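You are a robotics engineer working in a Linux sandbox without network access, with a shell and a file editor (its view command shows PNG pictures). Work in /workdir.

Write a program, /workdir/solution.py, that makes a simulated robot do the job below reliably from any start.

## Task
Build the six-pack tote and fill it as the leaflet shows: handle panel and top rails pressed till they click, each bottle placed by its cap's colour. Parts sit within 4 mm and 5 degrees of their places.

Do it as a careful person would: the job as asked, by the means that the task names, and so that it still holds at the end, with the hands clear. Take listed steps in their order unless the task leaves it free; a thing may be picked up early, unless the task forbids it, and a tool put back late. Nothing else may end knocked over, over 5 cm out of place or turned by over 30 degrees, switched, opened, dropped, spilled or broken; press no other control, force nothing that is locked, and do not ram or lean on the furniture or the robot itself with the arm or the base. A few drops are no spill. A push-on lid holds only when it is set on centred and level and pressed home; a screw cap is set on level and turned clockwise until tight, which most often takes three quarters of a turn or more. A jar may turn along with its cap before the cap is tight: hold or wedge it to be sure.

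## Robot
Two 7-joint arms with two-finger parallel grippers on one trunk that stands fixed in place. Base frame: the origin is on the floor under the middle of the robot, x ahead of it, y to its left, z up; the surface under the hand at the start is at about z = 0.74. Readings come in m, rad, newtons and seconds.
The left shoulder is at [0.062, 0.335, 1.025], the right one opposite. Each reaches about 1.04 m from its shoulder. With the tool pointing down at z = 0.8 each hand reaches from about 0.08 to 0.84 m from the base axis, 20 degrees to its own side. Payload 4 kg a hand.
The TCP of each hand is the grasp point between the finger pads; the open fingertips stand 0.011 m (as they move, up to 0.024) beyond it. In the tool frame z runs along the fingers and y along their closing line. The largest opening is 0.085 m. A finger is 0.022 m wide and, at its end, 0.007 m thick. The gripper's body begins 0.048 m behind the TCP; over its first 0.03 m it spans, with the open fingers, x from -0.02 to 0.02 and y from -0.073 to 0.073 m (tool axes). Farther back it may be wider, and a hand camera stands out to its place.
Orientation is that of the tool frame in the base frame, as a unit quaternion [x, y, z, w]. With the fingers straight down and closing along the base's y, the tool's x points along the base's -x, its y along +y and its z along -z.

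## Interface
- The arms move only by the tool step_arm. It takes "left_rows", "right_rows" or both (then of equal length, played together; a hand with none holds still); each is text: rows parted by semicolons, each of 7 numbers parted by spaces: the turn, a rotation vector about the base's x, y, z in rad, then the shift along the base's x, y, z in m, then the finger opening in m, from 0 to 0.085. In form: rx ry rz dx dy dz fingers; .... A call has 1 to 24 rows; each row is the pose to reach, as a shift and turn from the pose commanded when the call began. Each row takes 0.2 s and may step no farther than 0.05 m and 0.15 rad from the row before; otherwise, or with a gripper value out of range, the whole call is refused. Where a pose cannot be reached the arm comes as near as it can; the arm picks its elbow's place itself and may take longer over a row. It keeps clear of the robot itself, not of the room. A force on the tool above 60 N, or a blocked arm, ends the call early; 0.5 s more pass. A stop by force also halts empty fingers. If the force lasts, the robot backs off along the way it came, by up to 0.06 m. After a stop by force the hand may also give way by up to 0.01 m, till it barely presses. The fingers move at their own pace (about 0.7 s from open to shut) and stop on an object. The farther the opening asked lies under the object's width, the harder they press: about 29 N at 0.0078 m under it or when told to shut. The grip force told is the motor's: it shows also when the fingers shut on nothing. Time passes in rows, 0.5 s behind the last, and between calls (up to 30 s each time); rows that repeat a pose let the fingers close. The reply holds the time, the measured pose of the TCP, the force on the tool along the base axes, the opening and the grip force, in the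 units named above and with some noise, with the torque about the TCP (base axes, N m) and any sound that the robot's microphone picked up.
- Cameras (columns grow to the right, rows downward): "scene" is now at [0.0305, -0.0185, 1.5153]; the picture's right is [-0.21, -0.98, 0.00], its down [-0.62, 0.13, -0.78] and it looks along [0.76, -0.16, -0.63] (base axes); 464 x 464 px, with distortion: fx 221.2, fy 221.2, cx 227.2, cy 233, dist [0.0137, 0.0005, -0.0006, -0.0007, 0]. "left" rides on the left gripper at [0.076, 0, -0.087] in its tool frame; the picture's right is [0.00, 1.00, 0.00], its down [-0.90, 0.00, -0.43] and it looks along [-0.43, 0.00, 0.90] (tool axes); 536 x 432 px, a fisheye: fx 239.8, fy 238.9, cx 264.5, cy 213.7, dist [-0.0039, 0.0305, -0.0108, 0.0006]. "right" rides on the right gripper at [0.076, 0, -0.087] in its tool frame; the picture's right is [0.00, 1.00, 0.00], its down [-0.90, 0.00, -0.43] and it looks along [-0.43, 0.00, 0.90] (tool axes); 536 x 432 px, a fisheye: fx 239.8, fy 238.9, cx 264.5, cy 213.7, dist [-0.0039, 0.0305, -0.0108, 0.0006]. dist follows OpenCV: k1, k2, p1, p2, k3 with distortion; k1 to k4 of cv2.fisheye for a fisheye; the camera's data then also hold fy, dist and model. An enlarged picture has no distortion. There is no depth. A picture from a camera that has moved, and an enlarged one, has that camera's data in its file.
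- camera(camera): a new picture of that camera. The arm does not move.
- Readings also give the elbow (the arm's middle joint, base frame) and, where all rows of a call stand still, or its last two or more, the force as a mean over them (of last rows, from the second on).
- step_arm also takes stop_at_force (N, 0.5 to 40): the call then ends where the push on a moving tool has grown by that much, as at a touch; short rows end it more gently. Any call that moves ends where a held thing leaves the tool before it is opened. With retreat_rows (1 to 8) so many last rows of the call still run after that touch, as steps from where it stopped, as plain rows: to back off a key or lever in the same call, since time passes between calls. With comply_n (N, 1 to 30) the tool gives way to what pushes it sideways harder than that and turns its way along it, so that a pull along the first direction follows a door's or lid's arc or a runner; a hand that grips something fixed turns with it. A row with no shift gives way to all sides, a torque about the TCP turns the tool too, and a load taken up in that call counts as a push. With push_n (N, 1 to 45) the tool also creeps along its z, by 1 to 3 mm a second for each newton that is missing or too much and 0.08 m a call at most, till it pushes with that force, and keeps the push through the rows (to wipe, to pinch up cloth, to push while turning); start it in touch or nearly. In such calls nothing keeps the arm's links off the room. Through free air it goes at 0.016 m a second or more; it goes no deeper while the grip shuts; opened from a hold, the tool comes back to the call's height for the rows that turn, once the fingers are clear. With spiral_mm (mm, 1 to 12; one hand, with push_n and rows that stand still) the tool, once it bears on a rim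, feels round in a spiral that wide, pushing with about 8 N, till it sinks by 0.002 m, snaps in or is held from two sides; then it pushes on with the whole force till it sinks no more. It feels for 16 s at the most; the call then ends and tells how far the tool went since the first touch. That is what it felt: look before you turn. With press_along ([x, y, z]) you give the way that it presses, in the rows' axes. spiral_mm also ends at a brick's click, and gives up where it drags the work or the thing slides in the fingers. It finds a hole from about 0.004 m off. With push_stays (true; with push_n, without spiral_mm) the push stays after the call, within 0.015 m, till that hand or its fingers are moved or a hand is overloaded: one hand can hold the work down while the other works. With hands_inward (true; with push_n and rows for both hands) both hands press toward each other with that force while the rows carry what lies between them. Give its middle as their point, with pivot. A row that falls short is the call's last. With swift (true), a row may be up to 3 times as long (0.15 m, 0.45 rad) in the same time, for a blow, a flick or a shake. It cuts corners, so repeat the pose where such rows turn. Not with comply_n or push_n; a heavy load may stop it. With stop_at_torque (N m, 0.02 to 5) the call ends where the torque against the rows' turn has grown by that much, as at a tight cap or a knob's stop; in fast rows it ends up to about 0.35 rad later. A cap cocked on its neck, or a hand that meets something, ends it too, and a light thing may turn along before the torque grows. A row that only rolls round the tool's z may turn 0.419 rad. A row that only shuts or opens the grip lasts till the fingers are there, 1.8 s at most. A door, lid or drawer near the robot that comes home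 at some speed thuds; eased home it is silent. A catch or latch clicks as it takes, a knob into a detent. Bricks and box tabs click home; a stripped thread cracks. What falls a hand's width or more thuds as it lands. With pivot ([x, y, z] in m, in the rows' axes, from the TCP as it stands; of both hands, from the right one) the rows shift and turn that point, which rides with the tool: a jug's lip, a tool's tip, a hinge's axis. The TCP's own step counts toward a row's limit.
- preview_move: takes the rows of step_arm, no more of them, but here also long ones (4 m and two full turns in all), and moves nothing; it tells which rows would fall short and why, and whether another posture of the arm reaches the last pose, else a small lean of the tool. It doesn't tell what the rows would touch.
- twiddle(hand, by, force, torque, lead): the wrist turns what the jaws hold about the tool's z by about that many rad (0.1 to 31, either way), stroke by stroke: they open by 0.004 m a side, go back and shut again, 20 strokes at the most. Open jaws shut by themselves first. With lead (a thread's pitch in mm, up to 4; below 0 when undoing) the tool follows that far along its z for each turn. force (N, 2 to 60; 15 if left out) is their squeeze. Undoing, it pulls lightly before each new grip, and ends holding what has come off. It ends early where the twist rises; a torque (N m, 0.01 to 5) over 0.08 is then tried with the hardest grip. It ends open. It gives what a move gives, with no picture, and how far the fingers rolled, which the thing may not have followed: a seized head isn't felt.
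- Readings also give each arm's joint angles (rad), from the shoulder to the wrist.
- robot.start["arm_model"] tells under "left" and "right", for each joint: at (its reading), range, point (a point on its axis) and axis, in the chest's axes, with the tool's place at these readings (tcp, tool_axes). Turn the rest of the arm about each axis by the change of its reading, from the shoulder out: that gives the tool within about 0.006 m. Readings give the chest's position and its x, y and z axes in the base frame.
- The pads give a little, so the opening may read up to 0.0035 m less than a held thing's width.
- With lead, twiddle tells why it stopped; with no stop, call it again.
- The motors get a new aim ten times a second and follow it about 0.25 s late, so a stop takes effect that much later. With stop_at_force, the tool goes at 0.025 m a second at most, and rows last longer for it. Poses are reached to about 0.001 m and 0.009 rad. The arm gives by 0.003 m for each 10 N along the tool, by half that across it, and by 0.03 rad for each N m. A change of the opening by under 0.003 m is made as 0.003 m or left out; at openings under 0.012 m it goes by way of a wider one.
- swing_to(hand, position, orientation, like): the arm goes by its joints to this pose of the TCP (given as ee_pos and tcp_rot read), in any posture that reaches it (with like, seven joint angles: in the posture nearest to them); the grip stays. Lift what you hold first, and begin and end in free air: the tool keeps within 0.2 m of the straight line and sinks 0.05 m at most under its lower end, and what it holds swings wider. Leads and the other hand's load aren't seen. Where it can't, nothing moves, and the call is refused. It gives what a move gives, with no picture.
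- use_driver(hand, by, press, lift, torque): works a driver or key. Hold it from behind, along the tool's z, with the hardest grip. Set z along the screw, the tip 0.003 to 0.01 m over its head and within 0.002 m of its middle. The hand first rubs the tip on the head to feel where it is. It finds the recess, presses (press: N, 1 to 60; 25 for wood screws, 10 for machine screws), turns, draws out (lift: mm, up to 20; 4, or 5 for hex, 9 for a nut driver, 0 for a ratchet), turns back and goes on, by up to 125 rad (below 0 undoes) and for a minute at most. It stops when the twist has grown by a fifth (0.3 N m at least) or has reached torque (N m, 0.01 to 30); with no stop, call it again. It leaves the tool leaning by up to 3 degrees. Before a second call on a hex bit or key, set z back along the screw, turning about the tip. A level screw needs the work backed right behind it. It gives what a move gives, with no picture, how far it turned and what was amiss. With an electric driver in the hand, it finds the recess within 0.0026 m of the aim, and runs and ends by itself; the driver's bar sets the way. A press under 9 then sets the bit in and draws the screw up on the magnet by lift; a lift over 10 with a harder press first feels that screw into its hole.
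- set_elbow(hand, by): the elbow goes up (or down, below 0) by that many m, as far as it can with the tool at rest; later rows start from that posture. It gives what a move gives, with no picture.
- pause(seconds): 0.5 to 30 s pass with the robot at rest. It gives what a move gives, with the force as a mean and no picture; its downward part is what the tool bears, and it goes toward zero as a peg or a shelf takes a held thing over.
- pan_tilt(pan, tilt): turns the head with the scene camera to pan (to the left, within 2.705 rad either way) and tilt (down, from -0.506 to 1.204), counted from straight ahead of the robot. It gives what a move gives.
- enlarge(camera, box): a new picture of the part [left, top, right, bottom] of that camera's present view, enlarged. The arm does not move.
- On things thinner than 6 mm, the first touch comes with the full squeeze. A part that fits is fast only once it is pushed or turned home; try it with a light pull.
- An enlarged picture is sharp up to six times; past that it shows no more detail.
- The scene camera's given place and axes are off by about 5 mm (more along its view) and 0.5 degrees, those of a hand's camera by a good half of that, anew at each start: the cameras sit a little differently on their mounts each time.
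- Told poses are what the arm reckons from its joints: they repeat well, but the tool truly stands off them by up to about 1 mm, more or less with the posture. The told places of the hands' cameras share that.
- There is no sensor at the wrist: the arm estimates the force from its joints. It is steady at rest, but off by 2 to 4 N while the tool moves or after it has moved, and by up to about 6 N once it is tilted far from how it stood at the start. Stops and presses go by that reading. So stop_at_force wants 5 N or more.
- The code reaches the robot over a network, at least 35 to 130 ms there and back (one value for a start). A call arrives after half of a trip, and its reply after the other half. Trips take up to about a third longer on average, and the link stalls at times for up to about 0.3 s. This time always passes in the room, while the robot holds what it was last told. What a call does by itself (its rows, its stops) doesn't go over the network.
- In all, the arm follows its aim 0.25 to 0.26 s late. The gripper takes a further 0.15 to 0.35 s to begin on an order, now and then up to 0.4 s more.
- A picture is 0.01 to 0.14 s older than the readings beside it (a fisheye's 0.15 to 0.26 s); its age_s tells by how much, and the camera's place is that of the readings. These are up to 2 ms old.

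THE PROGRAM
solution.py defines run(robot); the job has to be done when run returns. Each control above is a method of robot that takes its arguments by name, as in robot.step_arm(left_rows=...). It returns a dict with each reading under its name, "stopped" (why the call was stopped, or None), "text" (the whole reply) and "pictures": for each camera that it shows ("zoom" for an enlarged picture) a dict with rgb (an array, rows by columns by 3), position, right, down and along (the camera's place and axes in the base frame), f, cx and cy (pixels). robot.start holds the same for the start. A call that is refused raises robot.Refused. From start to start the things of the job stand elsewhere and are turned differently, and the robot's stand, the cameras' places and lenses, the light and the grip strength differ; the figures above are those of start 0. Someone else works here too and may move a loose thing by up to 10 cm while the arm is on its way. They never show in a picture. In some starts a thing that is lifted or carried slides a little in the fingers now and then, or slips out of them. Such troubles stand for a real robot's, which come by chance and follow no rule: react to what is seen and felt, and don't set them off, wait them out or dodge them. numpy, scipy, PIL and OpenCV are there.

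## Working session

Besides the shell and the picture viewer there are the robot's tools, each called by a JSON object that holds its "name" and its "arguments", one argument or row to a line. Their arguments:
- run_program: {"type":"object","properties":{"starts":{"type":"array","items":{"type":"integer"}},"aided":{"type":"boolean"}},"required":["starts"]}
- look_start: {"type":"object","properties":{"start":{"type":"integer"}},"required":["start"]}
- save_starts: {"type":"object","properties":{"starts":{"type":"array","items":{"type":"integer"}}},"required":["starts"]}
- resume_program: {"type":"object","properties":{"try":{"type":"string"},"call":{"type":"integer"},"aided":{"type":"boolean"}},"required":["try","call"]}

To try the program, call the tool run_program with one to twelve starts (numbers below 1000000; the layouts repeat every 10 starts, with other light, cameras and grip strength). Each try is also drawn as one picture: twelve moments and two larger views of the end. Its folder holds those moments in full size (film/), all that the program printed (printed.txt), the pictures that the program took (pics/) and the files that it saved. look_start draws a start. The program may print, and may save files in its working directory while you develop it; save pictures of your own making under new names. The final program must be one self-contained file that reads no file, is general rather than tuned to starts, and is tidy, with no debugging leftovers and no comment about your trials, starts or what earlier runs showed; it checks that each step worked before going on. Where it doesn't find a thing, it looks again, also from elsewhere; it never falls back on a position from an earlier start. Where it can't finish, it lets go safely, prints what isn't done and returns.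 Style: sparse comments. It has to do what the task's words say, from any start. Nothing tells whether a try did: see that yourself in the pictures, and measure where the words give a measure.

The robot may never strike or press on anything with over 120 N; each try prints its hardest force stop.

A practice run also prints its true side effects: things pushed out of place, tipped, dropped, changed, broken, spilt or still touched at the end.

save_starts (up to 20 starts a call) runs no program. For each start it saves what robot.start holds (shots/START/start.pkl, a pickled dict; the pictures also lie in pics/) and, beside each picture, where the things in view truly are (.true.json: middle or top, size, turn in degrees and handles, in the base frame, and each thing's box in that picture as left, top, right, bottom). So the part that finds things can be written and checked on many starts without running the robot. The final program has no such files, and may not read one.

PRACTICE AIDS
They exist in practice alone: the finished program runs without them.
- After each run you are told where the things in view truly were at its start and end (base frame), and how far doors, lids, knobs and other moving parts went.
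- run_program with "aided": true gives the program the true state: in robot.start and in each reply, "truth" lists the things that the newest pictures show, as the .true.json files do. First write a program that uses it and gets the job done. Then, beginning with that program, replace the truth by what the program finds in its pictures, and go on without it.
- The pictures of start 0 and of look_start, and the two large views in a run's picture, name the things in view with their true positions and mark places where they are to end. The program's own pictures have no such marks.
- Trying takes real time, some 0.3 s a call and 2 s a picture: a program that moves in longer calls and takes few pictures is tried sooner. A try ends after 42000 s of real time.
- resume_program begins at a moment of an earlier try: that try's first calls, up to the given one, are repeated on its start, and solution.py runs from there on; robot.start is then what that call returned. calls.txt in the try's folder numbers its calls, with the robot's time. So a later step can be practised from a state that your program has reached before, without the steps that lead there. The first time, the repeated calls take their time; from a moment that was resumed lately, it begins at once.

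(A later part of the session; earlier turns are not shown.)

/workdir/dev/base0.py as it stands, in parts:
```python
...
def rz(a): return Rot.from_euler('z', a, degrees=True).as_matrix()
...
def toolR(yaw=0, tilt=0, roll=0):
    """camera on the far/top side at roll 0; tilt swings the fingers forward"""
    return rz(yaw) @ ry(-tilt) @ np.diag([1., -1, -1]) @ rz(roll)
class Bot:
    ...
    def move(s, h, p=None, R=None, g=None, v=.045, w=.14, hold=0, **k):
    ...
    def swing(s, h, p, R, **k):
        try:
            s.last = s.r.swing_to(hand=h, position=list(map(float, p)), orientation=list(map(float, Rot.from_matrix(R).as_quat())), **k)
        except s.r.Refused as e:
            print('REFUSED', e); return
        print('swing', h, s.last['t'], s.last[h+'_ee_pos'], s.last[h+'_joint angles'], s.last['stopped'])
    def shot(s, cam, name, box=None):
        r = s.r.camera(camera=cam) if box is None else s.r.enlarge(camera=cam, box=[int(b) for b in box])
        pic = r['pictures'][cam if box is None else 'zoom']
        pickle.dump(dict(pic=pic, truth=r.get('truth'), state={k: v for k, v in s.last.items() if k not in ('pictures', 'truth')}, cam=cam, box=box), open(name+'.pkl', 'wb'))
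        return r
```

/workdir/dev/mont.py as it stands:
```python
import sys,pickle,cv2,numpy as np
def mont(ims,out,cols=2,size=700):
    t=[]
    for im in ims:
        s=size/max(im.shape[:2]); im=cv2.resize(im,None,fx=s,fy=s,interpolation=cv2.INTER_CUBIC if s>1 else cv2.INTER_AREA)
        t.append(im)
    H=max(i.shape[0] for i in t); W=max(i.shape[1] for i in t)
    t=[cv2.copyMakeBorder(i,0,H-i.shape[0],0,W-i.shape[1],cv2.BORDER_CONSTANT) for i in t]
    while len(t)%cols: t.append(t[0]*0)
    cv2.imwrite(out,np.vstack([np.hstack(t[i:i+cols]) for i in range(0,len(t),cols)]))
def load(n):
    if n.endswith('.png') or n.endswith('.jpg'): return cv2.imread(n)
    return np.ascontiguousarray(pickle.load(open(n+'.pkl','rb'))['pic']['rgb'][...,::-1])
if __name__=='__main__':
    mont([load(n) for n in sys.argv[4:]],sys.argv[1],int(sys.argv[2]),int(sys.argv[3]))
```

View /tmp/a.png

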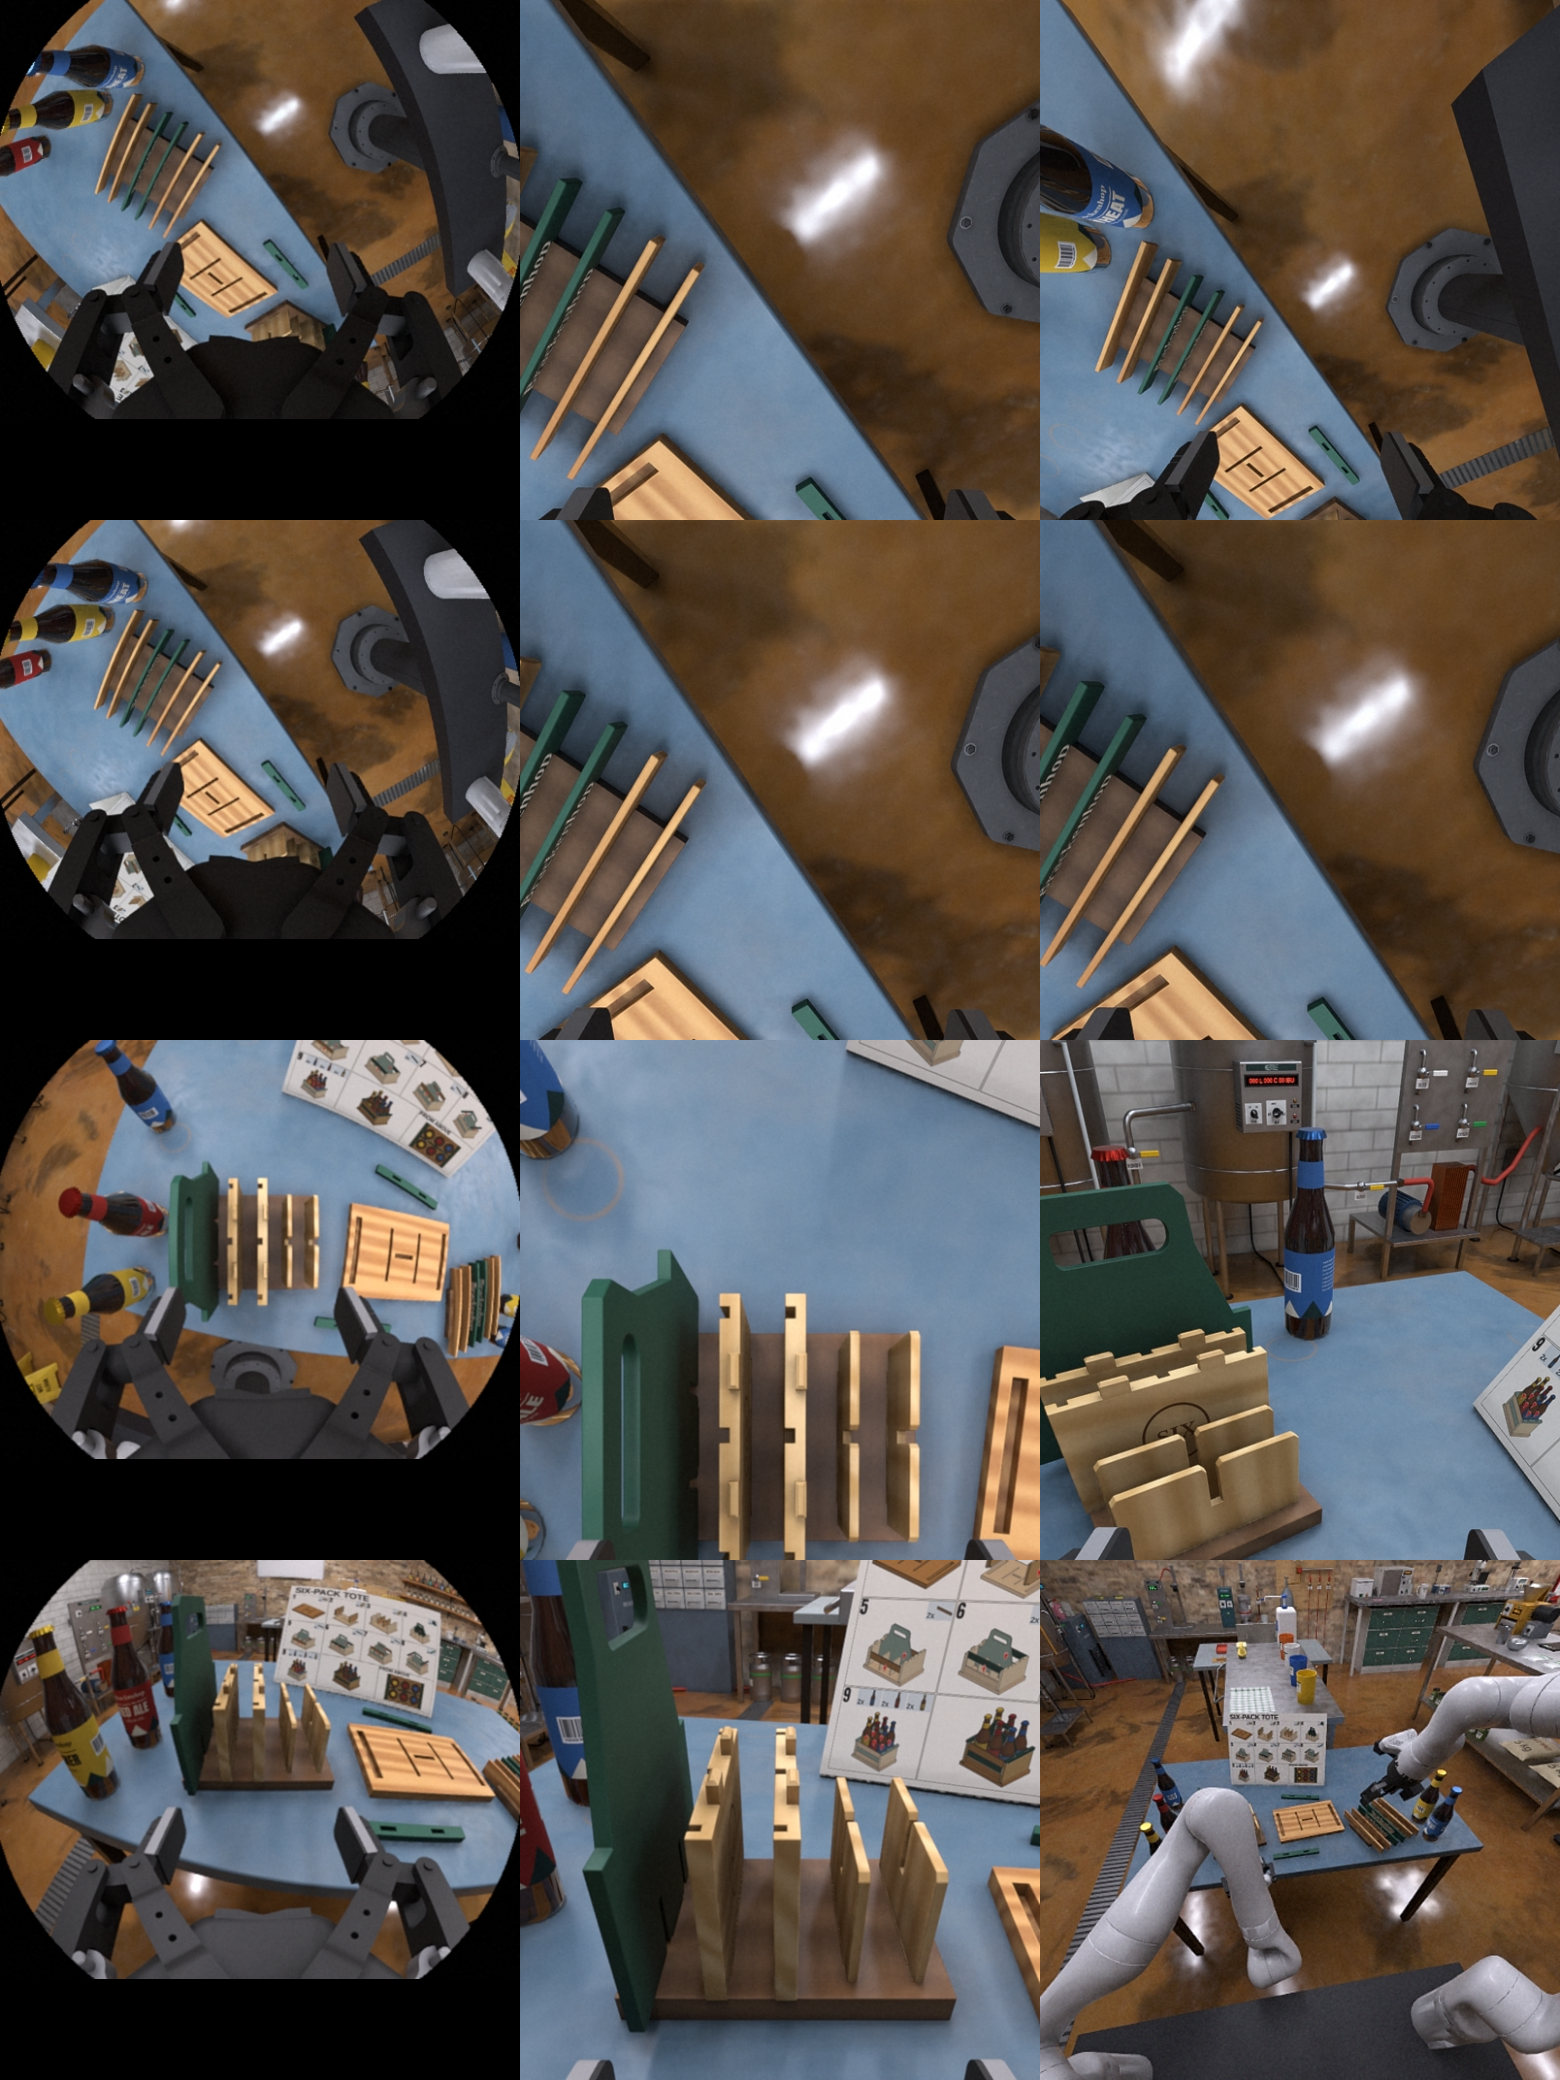

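```bash
cd /workdir/dev; cat > kin0.py <<'EOF'
def skewrot(a, t):
    K = np.array([[0, -a[2], a[1]], [a[2], 0, -a[0]], [-a[1], a[0], 0]])
    return np.eye(3) + np.sin(t)*K + (1-np.cos(t))*K@K
class Kin:
    def __init__(s, start, h):
        m = start['arm_model'][h]; c = np.array(start['chest position'])
        s.at = np.array(m['at']); s.rng = np.array(m['range']); s.pt = np.array(m['point'])+c
        s.ax = np.array(m['axis']); s.ax /= np.linalg.norm(s.ax, axis=1)[:, None]
        s.tcp = np.array(m['tcp'])+c; s.R = np.array(m['tool_axes']).T
    def fk(s, q):
        R = np.eye(3); t = np.zeros(3); P = []; A = []
        for i in range(7):
            P.append(R@s.pt[i]+t); A.append(R@s.ax[i])
            Q = skewrot(s.ax[i], q[i]-s.at[i]); t = t + R@(s.pt[i]-Q@s.pt[i]); R = R@Q
        return R@s.tcp+t, R@s.R, np.array(P), np.array(A)
    def ik(s, p, R, q, it=60):
        q = np.array(q, float)
        for k in range(it):
            p1, R1, P, A = s.fk(q)
            e = np.r_[p-p1, .3*Rot.from_matrix(R@R1.T).as_rotvec()]
            if np.linalg.norm(e) < 2e-4: break
            J = np.vstack([np.cross(A, p1-P).T, .3*A.T])
            d = J.T@np.linalg.solve(J@J.T+4e-4*np.eye(6), e)
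            q = np.clip(q+d/max(1, np.abs(d).max()/.3), s.rng[:, 0]+.03, s.rng[:, 1]-.03)
        return q, np.linalg.norm(e)
EOF
python3 - <<'EOF'
exec(open('base0.py').read()); exec(open('kin0.py').read())
for st in range(10):
    s=pickle.load(open(f'../shots/{st}/start.pkl','rb'))
    print(st,s['left_joint angles'],s['right_joint angles'])
    if st<3:
      for h in ['left','right']:
        k=Kin(s,h); p,R,P,A=k.fk(np.zeros(7)); print(h,np.round(p,3),np.round(R,2).tolist(),np.round(A,2).tolist(), np.round(P,3).tolist())
EOF
```

```text
0 [0.36, 0.641, -0.375, 0.918, 0.22, 1.616, 2.487] [0.515, 0.436, 0.922, 1.492, -0.349, 1.386, -2.714]
left [0.06  0.329 2.07 ] [[-1.0, 0.0, -0.0], [-0.0, -1.0, 0.0], [-0.0, 0.0, 1.0]] [[0.0, 0.0, -1.0], [0.0, 1.0, 0.0], [0.0, 0.0, 1.0], [0.0, 1.0, 0.0], [-0.0, -0.0, 1.0], [0.0, 1.0, 0.0], [-0.0, 0.0, 1.0]] [[0.06, 0.33, 0.897], [0.06, 0.335, 1.025], [0.06, 0.342, 1.235], [0.06, 0.335, 1.446], [0.06, 0.329, 1.654], [0.06, 0.329, 1.76], [0.06, 0.329, 1.928]]
right [ 0.06  -0.329  2.07 ] [[-1.0, -0.0, -0.0], [0.0, -1.0, 0.0], [-0.0, 0.0, 1.0]] [[0.0, 0.0, 1.0], [0.0, 1.0, 0.0], [-0.0, 0.0, -1.0], [0.0, 1.0, -0.0], [0.0, -0.0, -1.0], [0.0, 1.0, -0.0], [0.0, -0.0, -1.0]] [[0.06, -0.33, 0.897], [0.06, -0.335, 1.025], [0.06, -0.342, 1.235], [0.06, -0.335, 1.446], [0.06, -0.329, 1.654], [0.06, -0.329, 1.76], [0.06, -0.329, 1.928]]
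1 [0.065, 0.592, -0.625, 1.274, 0.337, 1.382, 2.47] [-0.665, 0.686, -1.173, 1.456, 0.632, 1.414, 2.616]
left [0.06  0.329 2.069] [[-1.0, -0.0, -0.0], [0.0, -1.0, -0.0], [-0.0, -0.0, 1.0]] [[0.0, 0.0, -1.0], [-0.0, 1.0, 0.0], [-0.0, -0.0, 1.0], [0.0, 1.0, 0.0], [-0.0, -0.0, 1.0], [0.0, 1.0, 0.0], [-0.0, -0.0, 1.0]] [[0.06, 0.33, 0.896], [0.06, 0.335, 1.025], [0.06, 0.342, 1.235], [0.06, 0.335, 1.446], [0.06, 0.329, 1.654], [0.06, 0.329, 1.76], [0.06, 0.329, 1.927]]
right [ 0.06  -0.329  2.069] [[-1.0, 0.0, -0.0], [-0.0, -1.0, -0.0], [-0.0, -0.0, 1.0]] [[0.0, 0.0, 1.0], [-0.0, 1.0, 0.0], [0.0, -0.0, -1.0], [-0.0, 1.0, 0.0], [0.0, 0.0, -1.0], [-0.0, 1.0, 0.0], [0.0, 0.0, -1.0]] [[0.06, -0.33, 0.896], [0.06, -0.335, 1.025], [0.06, -0.342, 1.235], [0.06, -0.335, 1.446], [0.06, -0.329, 1.654], [0.06, -0.329, 1.76], [0.06, -0.329, 1.927]]
2 [0.066, 0.59, -0.614, 1.286, 0.332, 1.367, 2.475] [-0.597, 0.688, -1.126, 1.421, 0.618, 1.414, 2.609]
left [0.06  0.328 2.069] [[-1.0, -0.0, 0.0], [0.0, -1.0, -0.0], [0.0, -0.0, 1.0]] [[0.0, 0.0, -1.0], [0.0, 1.0, 0.0], [-0.0, -0.0, 1.0], [-0.0, 1.0, 0.0], [-0.0, -0.0, 1.0], [-0.0, 1.0, 0.0], [0.0, -0.0, 1.0]] [[0.06, 0.33, 0.896], [0.06, 0.335, 1.025], [0.06, 0.342, 1.235], [0.06, 0.335, 1.446], [0.06, 0.329, 1.654], [0.06, 0.329, 1.76], [0.06, 0.329, 1.927]]
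right [ 0.06  -0.329  2.069] [[-1.0, -0.0, 0.0], [0.0, -1.0, 0.0], [0.0, 0.0, 1.0]] [[0.0, 0.0, 1.0], [0.0, 1.0, 0.0], [-0.0, -0.0, -1.0], [0.0, 1.0, 0.0], [-0.0, -0.0, -1.0], [0.0, 1.0, -0.0], [-0.0, -0.0, -1.0]] [[0.06, -0.33, 0.896], [0.06, -0.335, 1.025], [0.06, -0.342, 1.235], [0.06, -0.336, 1.446], [0.06, -0.329, 1.654], [0.06, -0.329, 1.76], [0.06, -0.329, 1.927]]
3 [0.431, 0.326, -0.442, 1.477, 0.14, 1.37, 2.264] [-0.789, 0.682, -1.527, 1.625, 0.684, 1.499, 2.36]
4 [0.284, 0.377, -0.403, 1.262, 0.145, 1.532, 2.473] [2.068, -0.654, 1.349, 1.616, 0.639, 1.667, 2.438]
5 [0.449, 0.487, -0.283, 1.384, 0.136, 1.29, 2.403] [0.504, 0.478, 0.881, 1.569, -0.38, 1.274, -2.707]
6 [0.33, 0.389, -0.347, 1.316, 0.129, 1.457, 2.473] [0.445, 0.412, 0.853, 1.607, -0.323, 1.269, -2.677]
7 [0.651, 0.33, -0.138, 1.576, 0.047, 1.239, 2.346] [0.431, 0.382, 0.873, 1.621, -0.305, 1.281, -2.646]
8 [0.328, 0.623, -0.391, 0.958, 0.223, 1.597, 2.498] [0.632, 0.363, 1.093, 1.471, -0.321, 1.501, -2.686]
9 [0.024, 0.586, -0.641, 1.337, 0.347, 1.33, 2.475] [0.445, 0.405, 0.876, 1.621, -0.325, 1.267, -2.649]
```

```bash
cd /workdir/dev; cat > ex2.py <<'EOF'
def run(robot):
    b = Bot(robot); K = {h: Kin(robot.start, h) for h in ('left', 'right')}
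    def sw(h, p, R, seed=(0, .5, 0, 1.4, 0, .9, 0)):
        q, e = K[h].ik(np.array(p), R, seed); print('ik', q.round(2), e)
        b.swing(h, p, R, like=[float(x) for x in q])
    sw('left', [0.45, 0.2, 1.08], toolR(0, 25, 0))
    sw('right', [0.5, -0.25, 1.05], toolR(0, 25, 0))
    b.move('right', [0.74, -0.164, 0.90], toolR(5, 25, 0))
    b.shot('right', 'floor_full')
    b.shot('right', 'floor_z', [144, 93, 384, 333])
    b.shot('right', 'floor_z1', [144, 133, 274, 263])
    b.shot('right', 'floor_z2', [204, 153, 324, 273])
    b.move('right', [0.60, -0.164, 0.82], toolR(0, 35, 0))
    b.shot('right', 'rail_full')
    b.shot('right', 'rail_z', [164, 160, 364, 360])
    b.move('right', [0.62, -0.164, 0.82], toolR(5, 45, 0))
    b.shot('right', 'floor_s', [144, 73, 384, 313])
    b.move('right', [0.64, -0.43, 0.93], toolR(20, 25, 0))
    b.shot('right', 'slats_z', [144, 73, 384, 313])
    b.move('right', [0.5, -0.3, 1.05], toolR(20, 25, 0))
    b.move('left', [0.70, 0.112, 1.0], toolR(12, 25, 0))
    b.shot('left', 'rack_z', [184, 113, 344, 273])
    # pick the first end panel
    c = np.array([0.69, 0.112, 0]); u = rz(12)[:, 0]
    b.move('right', [0.62, -0.15, 0.95], toolR(90, 80, 0))
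    R = toolR(12, 45, 0); p = c - 0.06*u + [0, 0, .838]
    b.move('left', p - R[:, 2]*.12, R, g=.032)
    b.move('left', p - R[:, 2]*.04, R, hold=3)
    b.shot('left', 'pre_full')
    b.move('left', p, R, v=.02)
    b.shot('left', 'at_full')
    b.shot('right', 'at_side', [144, 73, 384, 313])
    b.move('left', p, R, g=0.0, hold=3)
    b.shot('left', 'grip_full')
    b.move('left', p+[0, 0, .04], R, v=.02)
    b.move('left', p+[0, 0, .16], R)
    b.shot('left', 'held_full')
    b.move('right', [0.55, -0.25, 1.0], toolR(90, 80, 0))
    b.move('left', [0.50, 0.0, 1.0], toolR(0, 45, 0))
    b.move('right', [0.55, -0.17, 0.97], toolR(90, 115, 0))
    b.shot('right', 'face_full')
    b.shot('right', 'face_z', [164, 113, 364, 313])
    b.shot('right', 'grip_z', [64, 13, 264, 213])
    b.move('right', [0.55, -0.3, 1.0], toolR(90, 80, 0))
    b.move('left', [0.50, 0.05, 1.0], toolR(-90, 45, 0))
    robot.pan_tilt(pan=0, tilt=.8)
    b.shot('scene', 'scene')
    b.shot('scene', 'scene_z', [172, 170, 292, 290])
    b.move('left', [0.50, 0.0, 1.0], toolR(-90, -45, 0))
    b.shot('scene', 'scene_z2', [172, 170, 292, 290])
    print(b.last['text'])
EOF
cat base0.py kin0.py ex2.py > ../solution.py
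```

```text
(no output)
```

{"name": "run_program", "arguments": {
  "starts": [1]
}}

```text
start 1: the program ran to its end; ended at 70 s after 42 calls; force stops 0; side effects: tote end is still touched; picture: runs/004_start1/film.png
truly, at the start (base frame, m): tote floor middle [0.719, -0.164, 0.748], turned -85.0 degrees; end panel middle [0.69, 0.112, 0.806], turned -78.0 degrees; cross divider middle [0.705, 0.038, 0.787], turned 12.0 degrees; end panel middle [0.682, 0.149, 0.806], turned -78.0 degrees; cross divider middle [0.697, 0.075, 0.787], turned 12.0 degrees; plain slat middle [0.622, -0.354, 0.762], turned 20.0 degrees; plain slat middle [0.634, -0.386, 0.762], turned 20.0 degrees; name slat middle [0.646, -0.418, 0.762], turned 20.0 degrees; name slat middle [0.657, -0.45, 0.762], turned 20.0 degrees; plain slat middle [0.669, -0.482, 0.762], turned 20.0 degrees; plain slat middle [0.681, -0.514, 0.762], turned 20.0 degrees; yellow-capped bottle middle [0.569, 0.32, 0.853], turned -101.0 degrees; red-capped bottle middle [0.689, 0.312, 0.853], turned -66.0 degrees; blue-capped bottle middle [0.895, 0.358, 0.853], turned 170.0 degrees; yellow-capped bottle middle [0.664, -0.604, 0.853], turned 84.0 degrees; red-capped bottle middle [0.862, -0.667, 0.853], turned 110.0 degrees
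truly, at the end (base frame, m): tote floor middle [0.719, -0.164, 0.748], turned -85.0 degrees; end panel middle [0.499, 0.028, 0.936], turned 179.0 degrees; cross divider middle [0.711, 0.039, 0.787], turned 11.0 degrees; end panel middle [0.689, 0.151, 0.806], turned -79.0 degrees; cross divider middle [0.703, 0.076, 0.787], turned 11.0 degrees; plain slat middle [0.622, -0.354, 0.762], turned 20.0 degrees; plain slat middle [0.634, -0.386, 0.762], turned 20.0 degrees; name slat middle [0.646, -0.418, 0.762], turned 20.0 degrees; name slat middle [0.657, -0.45, 0.762], turned 20.0 degrees; plain slat middle [0.669, -0.482, 0.762], turned 20.0 degrees; plain slat middle [0.681, -0.514, 0.762], turned 20.0 degrees; yellow-capped bottle middle [0.569, 0.32, 0.853], turned -101.0 degrees; red-capped bottle middle [0.689, 0.312, 0.853], turned -66.0 degrees; blue-capped bottle middle [0.895, 0.358, 0.853], turned 170.0 degrees; yellow-capped bottle middle [0.664, -0.604, 0.853], turned 84.0 degrees; red-capped bottle middle [0.862, -0.667, 0.853], turned 110.0 degrees
]
left t=41.4 err [ 0.4 -0.2 -0.2] [ 0.21 -0.16  0.13] F [-1.6, 0.6, 0.2] w 0.0325 0.0 q [1.227, 0.813, 0.799, 1.911, 0.712, 0.122, -1.658]
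left t=42.6 err [-1.  -2.   4.8] [0.43 0.33 0.38] F [-7.5, -1.8, 9.9] w 0.0329 0.1 q [1.145, 0.88, 0.757, 1.847, 0.702, 0.099, -1.644]
left t=44.3 err [ 1.4  2.2 -0.9] [-0.42 -0.23 -0.13] F [-3.2, 0.8, 8.2] w 0.0121 29.8 q [1.154, 0.904, 0.796, 1.869, 0.696, 0.033, -1.656]
left t=45.6 err [-0.4  0.8 -3.9] [-0.21  0.2  -0.15] F [-1.0, -0.9, 0.0] w 0.0121 29.9 q [1.124, 0.789, 0.731, 1.852, 0.712, 0.143, -1.59]
left t=46.9 err [ 0.1 -0.7  0.5] [ 0.15  0.24 -0.13] F [-0.4, -1.0, -2.1] w 0.0121 29.9 q [1.002, 0.51, 0.511, 1.71, 0.667, 0.508, -1.335]
right t=48.9 err [ 0.3  0.8 -0.8] [ 0.36 -0.21  0.25] F [-1.8, -0.6, 2.4] w 0.0853 0.0 q [-0.974, 1.759, -1.897, 1.484, 0.536, 1.213, 1.178]
left t=50.3 err [-0.4  0.2  0.9] [ 0.17 -0.28  0.19] F [-0.2, 0.1, -2.8] w 0.0121 30.2 q [1.408, 0.403, 0.578, 1.895, 0.831, 0.545, -1.576]
right t=52.7 err [-0.1 -0.9  1. ] [-0.11 -0.02 -0.18] F [-1.7, -1.9, 3.5] w 0.0853 0.0 q [-0.852, 2.197, -1.833, 1.499, 0.246, 1.04, 1.63]
right t=55.5 err [-0.7  0.6 -0.3] [0.13 0.14 0.33] F [-1.0, -0.5, 1.4] w 0.0853 0.0 q [-1.063, 1.59, -1.649, 1.388, 0.237, 1.272, 1.436]
left t=60.2 err [ 0.2 -0.4 -0.4] [ 0.18 -0.19  0.17] F [1.7, 1.0, -0.1] w 0.0121 30.6 q [-0.599, 1.122, -1.635, 1.702, 0.714, 0.883, 0.597]
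left t=69.2 err [-2.4  2.9  2.3] [-4.98 -1.07 -1.23] F [-2.5, 0.4, -2.5] w 0.0121 29.9 q [0.993, 1.054, 0.473, 0.527, 0.168, 2.04, 0.972]
t: 69.2
left_ee_pos: [0.4976, 0.0029, 1.0023]
left_tcp_rot: [-0.66, 0.669, 0.233, 0.251]
left_ft_force: [-2.5, 0.4, -2.5]
left_ft_torque: [0.16, -0.27, -0.11]
left_gripper_width: 0.0121
left_grasp_force: 29.9
left_joint angles: [0.993, 1.054, 0.473, 0.527, 0.168, 2.04, 0.972]
left_elbow: [0.2661, 0.0261, 1.2299]
left hand out of reach, approached as far as the arm can: row 12 (row 12: joint 6 at its end (1 is at the shoulder); short by 0.003 m and 0.087 rad)
right_ee_pos: [0.5493, -0.2995, 0.9997]
right_tcp_rot: [0.54, 0.542, 0.454, -0.457]
right_ft_force: [-2.6, -0.7, 1.6]
right_ft_torque: [-0.18, -0.19, -0.43]
right_gripper_width: 0.0853
right_grasp_force: 0.0
right_joint angles: [-1.063, 1.59, -1.649, 1.388, 0.237, 1.271, 1.436]
right_elbow: [0.254, -0.7041, 1.0229]
left joints allow a turn about the tool's z of: [2.094, -4.189]
chest position: [0.0, -0.0, 1.0248]
chest axes: [[1.0, 0.0, 0.0], [0.0, 1.0, 0.0], [0.0, 0.0, 1.0]]
head pan, tilt: [0.0, 0.799]
```

```bash
cd /workdir/runs/004_start1; head -22 printed.txt; python3 /workdir/dev/mont.py /tmp/a.png 3 536 floor_z floor_z1 floor_z2 rail_z floor_s slats_z;  python3 /workdir/dev/mont.py /tmp/b.png 3 536 rack_z pre_full at_full at_side held_full face_full face_z scene_z scene_z2
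```

```text
ik [ 0.38 -0.03 -0.08  1.87  0.24  0.91 -0.57] 5.0368573676768825e-05
swing left 9.5 [0.4497, 0.2004, 1.0806] [0.293, -0.028, -0.159, 1.869, 0.227, 0.916, -0.557] None
ik [ 0.24  0.06 -0.01  1.88  0.15  0.78 -0.33] 8.381891117377481e-06
swing right 18.8 [0.4999, -0.2497, 1.0497] [0.099, 0.072, -0.162, 1.871, 0.173, 0.789, -0.356] None
right t=21.6 err [-0.3 -0.2  1.1] [ 0.19  0.03 -0.02] F [0.1, 0.2, 0.5] w 0.0853 0.0 q [0.201, 0.775, -0.133, 1.281, 0.271, 0.674, -0.365]
right t=24.3 err [ 0.7 -0.1 -1. ] [ 0.   -0.17  0.  ] F [-0.4, -0.2, 1.3] w 0.0853 0.0 q [0.754, 0.705, 0.469, 2.03, 0.316, -0.103, -0.798]
right t=26.4 err [-0.5  0.   0.3] [-0.04 -0.07  0.19] F [-0.2, 1.0, 3.7] w 0.0853 0.1 q [0.838, 0.805, 0.62, 2.135, 0.255, -0.461, -0.731]
right t=30.4 err [1.1 1.3 0.1] [ 0.21 -0.19 -0.02] F [-0.3, 0.9, 1.0] w 0.0853 0.0 q [-0.927, 0.843, -1.134, 1.59, 0.801, 0.796, -0.01]
right t=33.1 err [-0.6 -1.8  0.6] [-0.17  0.   -0.11] F [-1.6, 0.1, 2.7] w 0.0853 0.1 q [-1.206, 0.412, -1.546, 1.857, 0.494, 0.867, -0.143]
left t=35.1 err [ 0.4 -0.8  0.3] [ 0.15  0.3  -0.09] F [-1.4, 0.7, 1.4] w 0.0853 0.1 q [0.407, 0.681, -0.075, 1.119, 0.367, 1.026, -0.806]
right t=38.1 err [ 0.2  0.7 -0.2] [-0.33  0.35  0.08] F [-2.9, -0.4, 2.5] w 0.0853 0.0 q [-0.726, 1.799, -1.843, 1.337, 0.611, 1.086, 1.232]
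left t=39.8 err [-0.3  0.7  0.2] [-0.32 -0.22 -0.08] F [-2.5, -0.4, 0.9] w 0.0325 0.1 q [1.386, 0.63, 0.827, 1.99, 0.735, 0.276, -1.66]
left t=41.4 err [ 0.4 -0.2 -0.2] [ 0.21 -0.16  0.13] F [-1.6, 0.6, 0.2] w 0.0325 0.0 q [1.227, 0.813, 0.799, 1.911, 0.712, 0.122, -1.658]
left t=42.6 err [-1.  -2.   4.8] [0.43 0.33 0.38] F [-7.5, -1.8, 9.9] w 0.0329 0.1 q [1.145, 0.88, 0.757, 1.847, 0.702, 0.099, -1.644]
left t=44.3 err [ 1.4  2.2 -0.9] [-0.42 -0.23 -0.13] F [-3.2, 0.8, 8.2] w 0.0121 29.8 q [1.154, 0.904, 0.796, 1.869, 0.696, 0.033, -1.656]
left t=45.6 err [-0.4  0.8 -3.9] [-0.21  0.2  -0.15] F [-1.0, -0.9, 0.0] w 0.0121 29.9 q [1.124, 0.789, 0.731, 1.852, 0.712, 0.143, -1.59]
left t=46.9 err [ 0.1 -0.7  0.5] [ 0.15  0.24 -0.13] F [-0.4, -1.0, -2.1] w 0.0121 29.9 q [1.002, 0.51, 0.511, 1.71, 0.667, 0.508, -1.335]
right t=48.9 err [ 0.3  0.8 -0.8] [ 0.36 -0.21  0.25] F [-1.8, -0.6, 2.4] w 0.0853 0.0 q [-0.974, 1.759, -1.897, 1.484, 0.536, 1.213, 1.178]
left t=50.3 err [-0.4  0.2  0.9] [ 0.17 -0.28  0.19] F [-0.2, 0.1, -2.8] w 0.0121 30.2 q [1.408, 0.403, 0.578, 1.895, 0.831, 0.545, -1.576]
right t=52.7 err [-0.1 -0.9  1. ] [-0.11 -0.02 -0.18] F [-1.7, -1.9, 3.5] w 0.0853 0.0 q [-0.852, 2.197, -1.833, 1.499, 0.246, 1.04, 1.63]
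right t=55.5 err [-0.7  0.6 -0.3] [0.13 0.14 0.33] F [-1.0, -0.5, 1.4] w 0.0853 0.0 q [-1.063, 1.59, -1.649, 1.388, 0.237, 1.272, 1.436]
left t=60.2 err [ 0.2 -0.4 -0.4] [ 0.18 -0.19  0.17] F [1.7, 1.0, -0.1] w 0.0121 30.6 q [-0.599, 1.122, -1.635, 1.702, 0.714, 0.883, 0.597]
```

View /tmp/a.png

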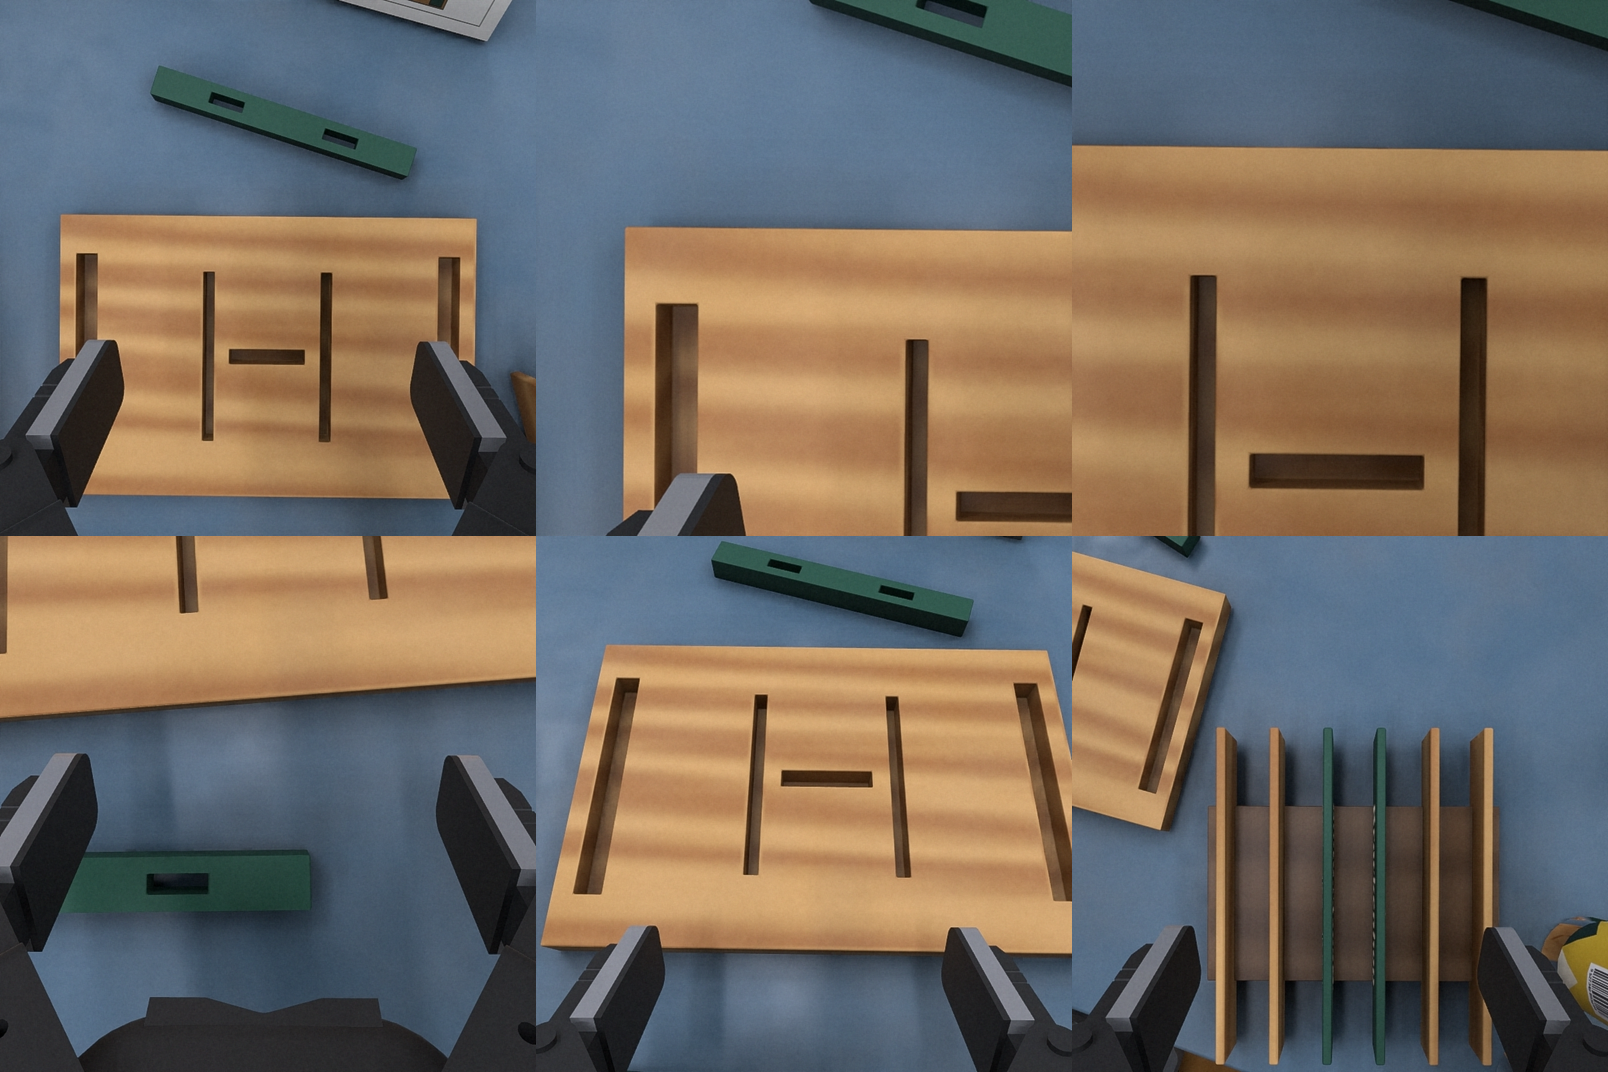

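View /tmp/b.png

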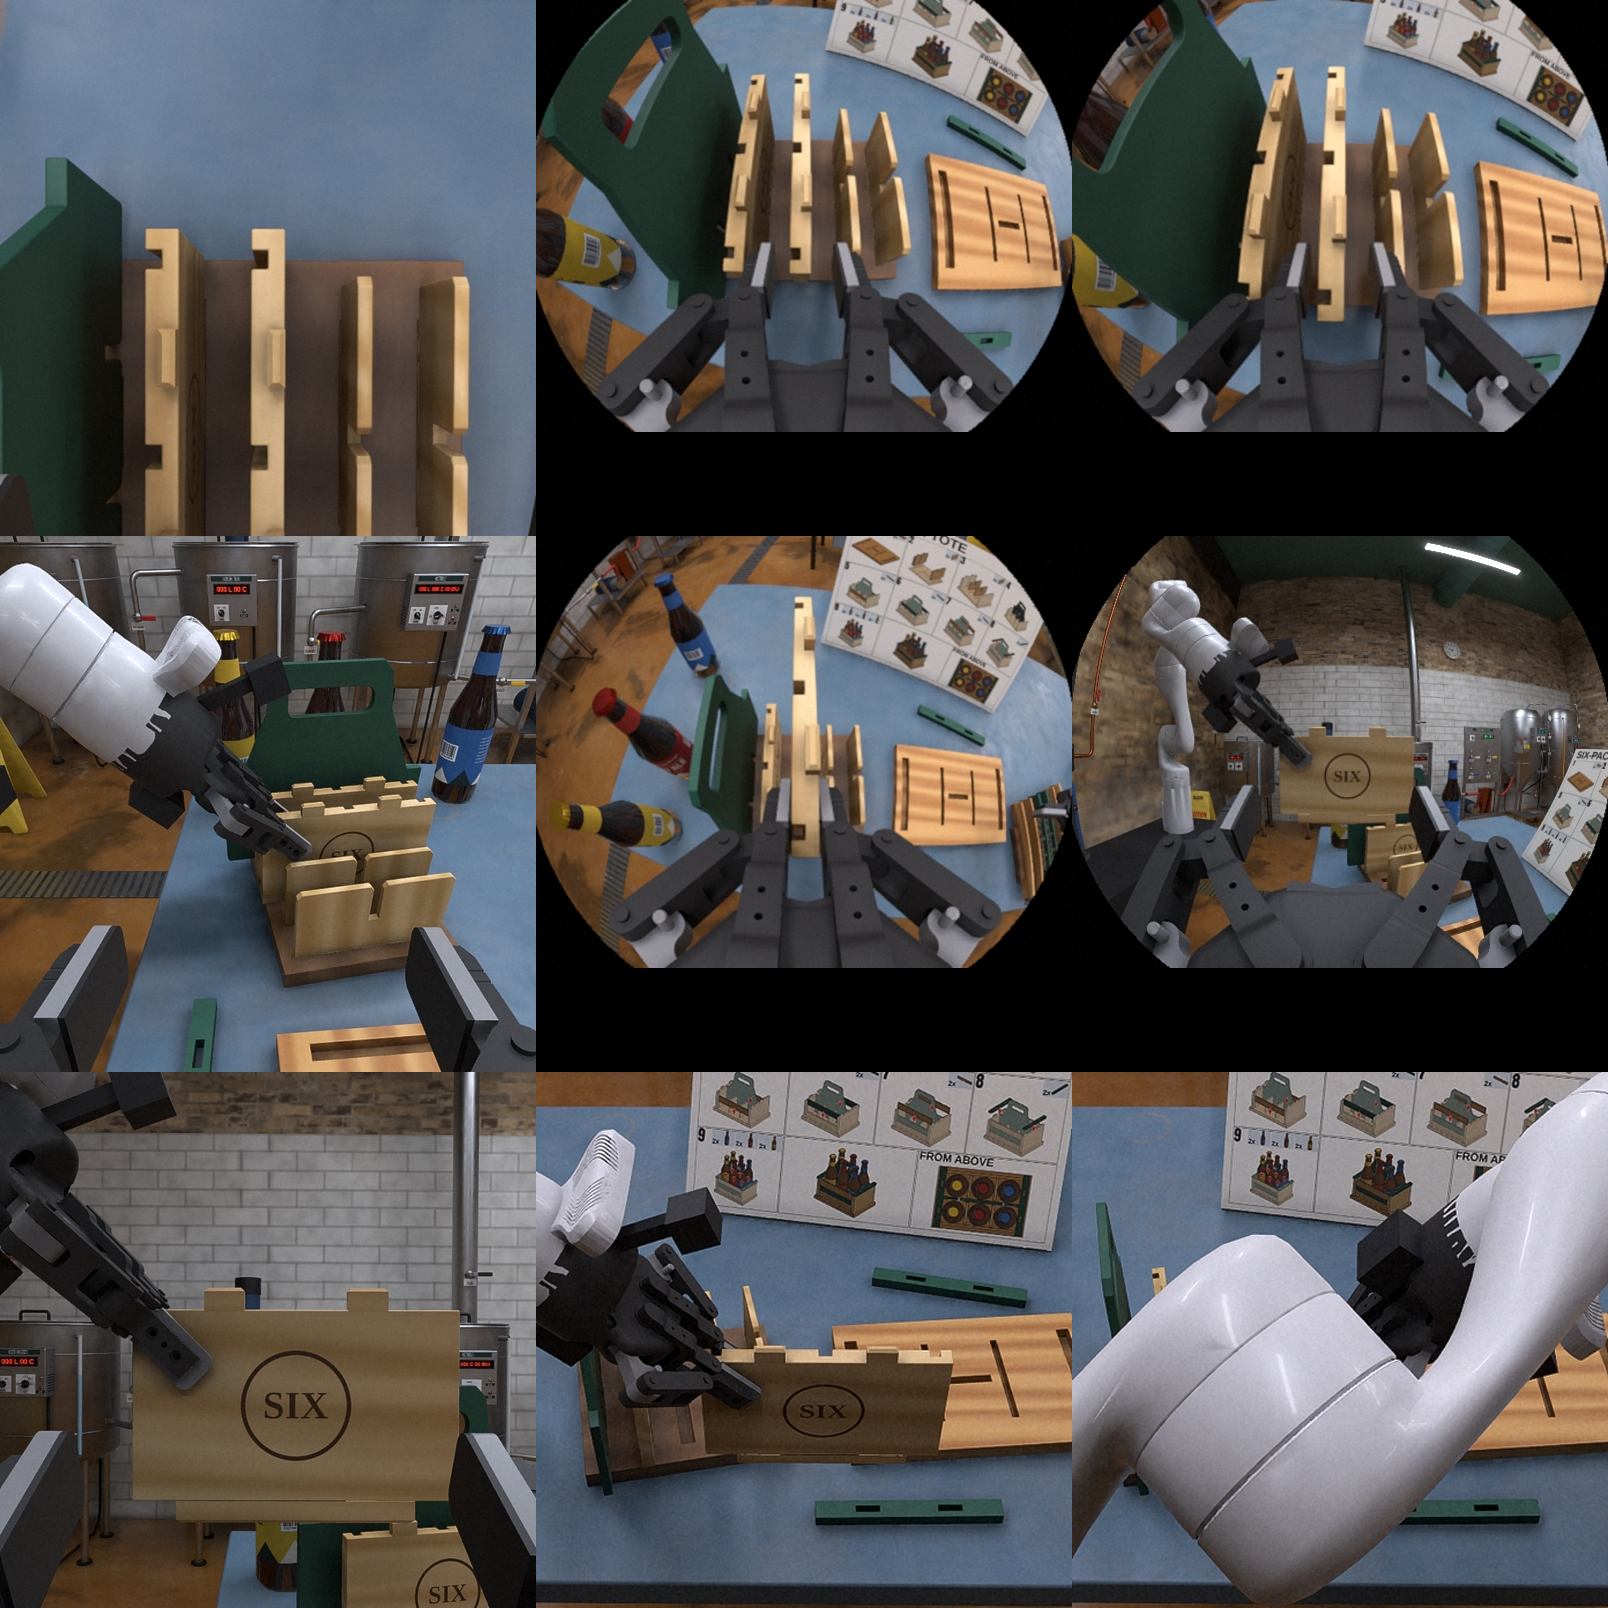

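```bash
cd /workdir/dev; cat > meas.py <<'EOF'
import pickle,cv2,numpy as np
from scipy.spatial.transform import Rotation as Rot
exec(open('/workdir/dev/base0.py').read())
def L(n): return pickle.load(open(n+'.pkl','rb'))
def proj(pic,P):
    Rm=np.array([pic['right'],pic['down'],pic['along']]); X=(P-pic['position'])@Rm.T
    if pic.get('model')=='fisheye':
        r=np.hypot(X[...,0],X[...,1])+1e-12; t=np.arctan2(r,X[...,2]); k=pic['dist']
        td=t*(1+k[0]*t**2+k[1]*t**4+k[2]*t**6+k[3]*t**8); x=X[...,0]*td/r; y=X[...,1]*td/r
    else: x=X[...,0]/X[...,2]; y=X[...,1]/X[...,2]
    return np.stack([x*pic['f']+pic['cx'],y*pic.get('fy',pic['f'])+pic['cy']],-1)
def ortho(pic,o,u,v,ur,vr,s=6,grid=10,gain=1):
    U,V=np.meshgrid(np.arange(ur[0]*s,ur[1]*s)/s,np.arange(vr[1]*s,vr[0]*s,-1)/s)
    P=np.array(o)+U[...,None]*np.array(u)/1000+V[...,None]*np.array(v)/1000
    m=proj(pic,P).astype(np.float32)
    im=cv2.remap(np.ascontiguousarray(pic['rgb'][...,::-1]),m[...,0],m[...,1],cv2.INTER_CUBIC)
    im=np.clip(im.astype(float)*gain,0,255).astype(np.uint8)
    ov=im.copy()
    for a in range(int(np.ceil(ur[0]/grid))*grid,ur[1],grid):
        x=int((a-ur[0])*s); cv2.line(ov,(x,0),(x,im.shape[0]),(255,255,255),1); cv2.putText(im,str(a),(x+1,12),0,.4,(0,255,255),1);cv2.putText(ov,str(a),(x+1,12),0,.4,(0,255,255),1)
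    for a in range(int(np.ceil(vr[0]/grid))*grid,vr[1],grid):
        y=int((vr[1]-a)*s); cv2.line(ov,(0,y),(im.shape[1],y),(255,255,255),1); cv2.putText(im,str(a),(1,y-2),0,.4,(0,255,255),1);cv2.putText(ov,str(a),(1,y-2),0,.4,(0,255,255),1)
    return cv2.addWeighted(im,.75,ov,.25,0)
EOF
python3 - <<'EOF'
exec(open('meas.py').read())
d=L('../runs/004_start1/at_side')
im=ortho(d['pic'],[0.680,0.187,0.746],rz(11)[:,0],[0,0,1],(-130,130),(0,240),s=4,gain=1.3)
cv2.imwrite('/tmp/a.png',im)
EOF
```

```text
(no output)
```

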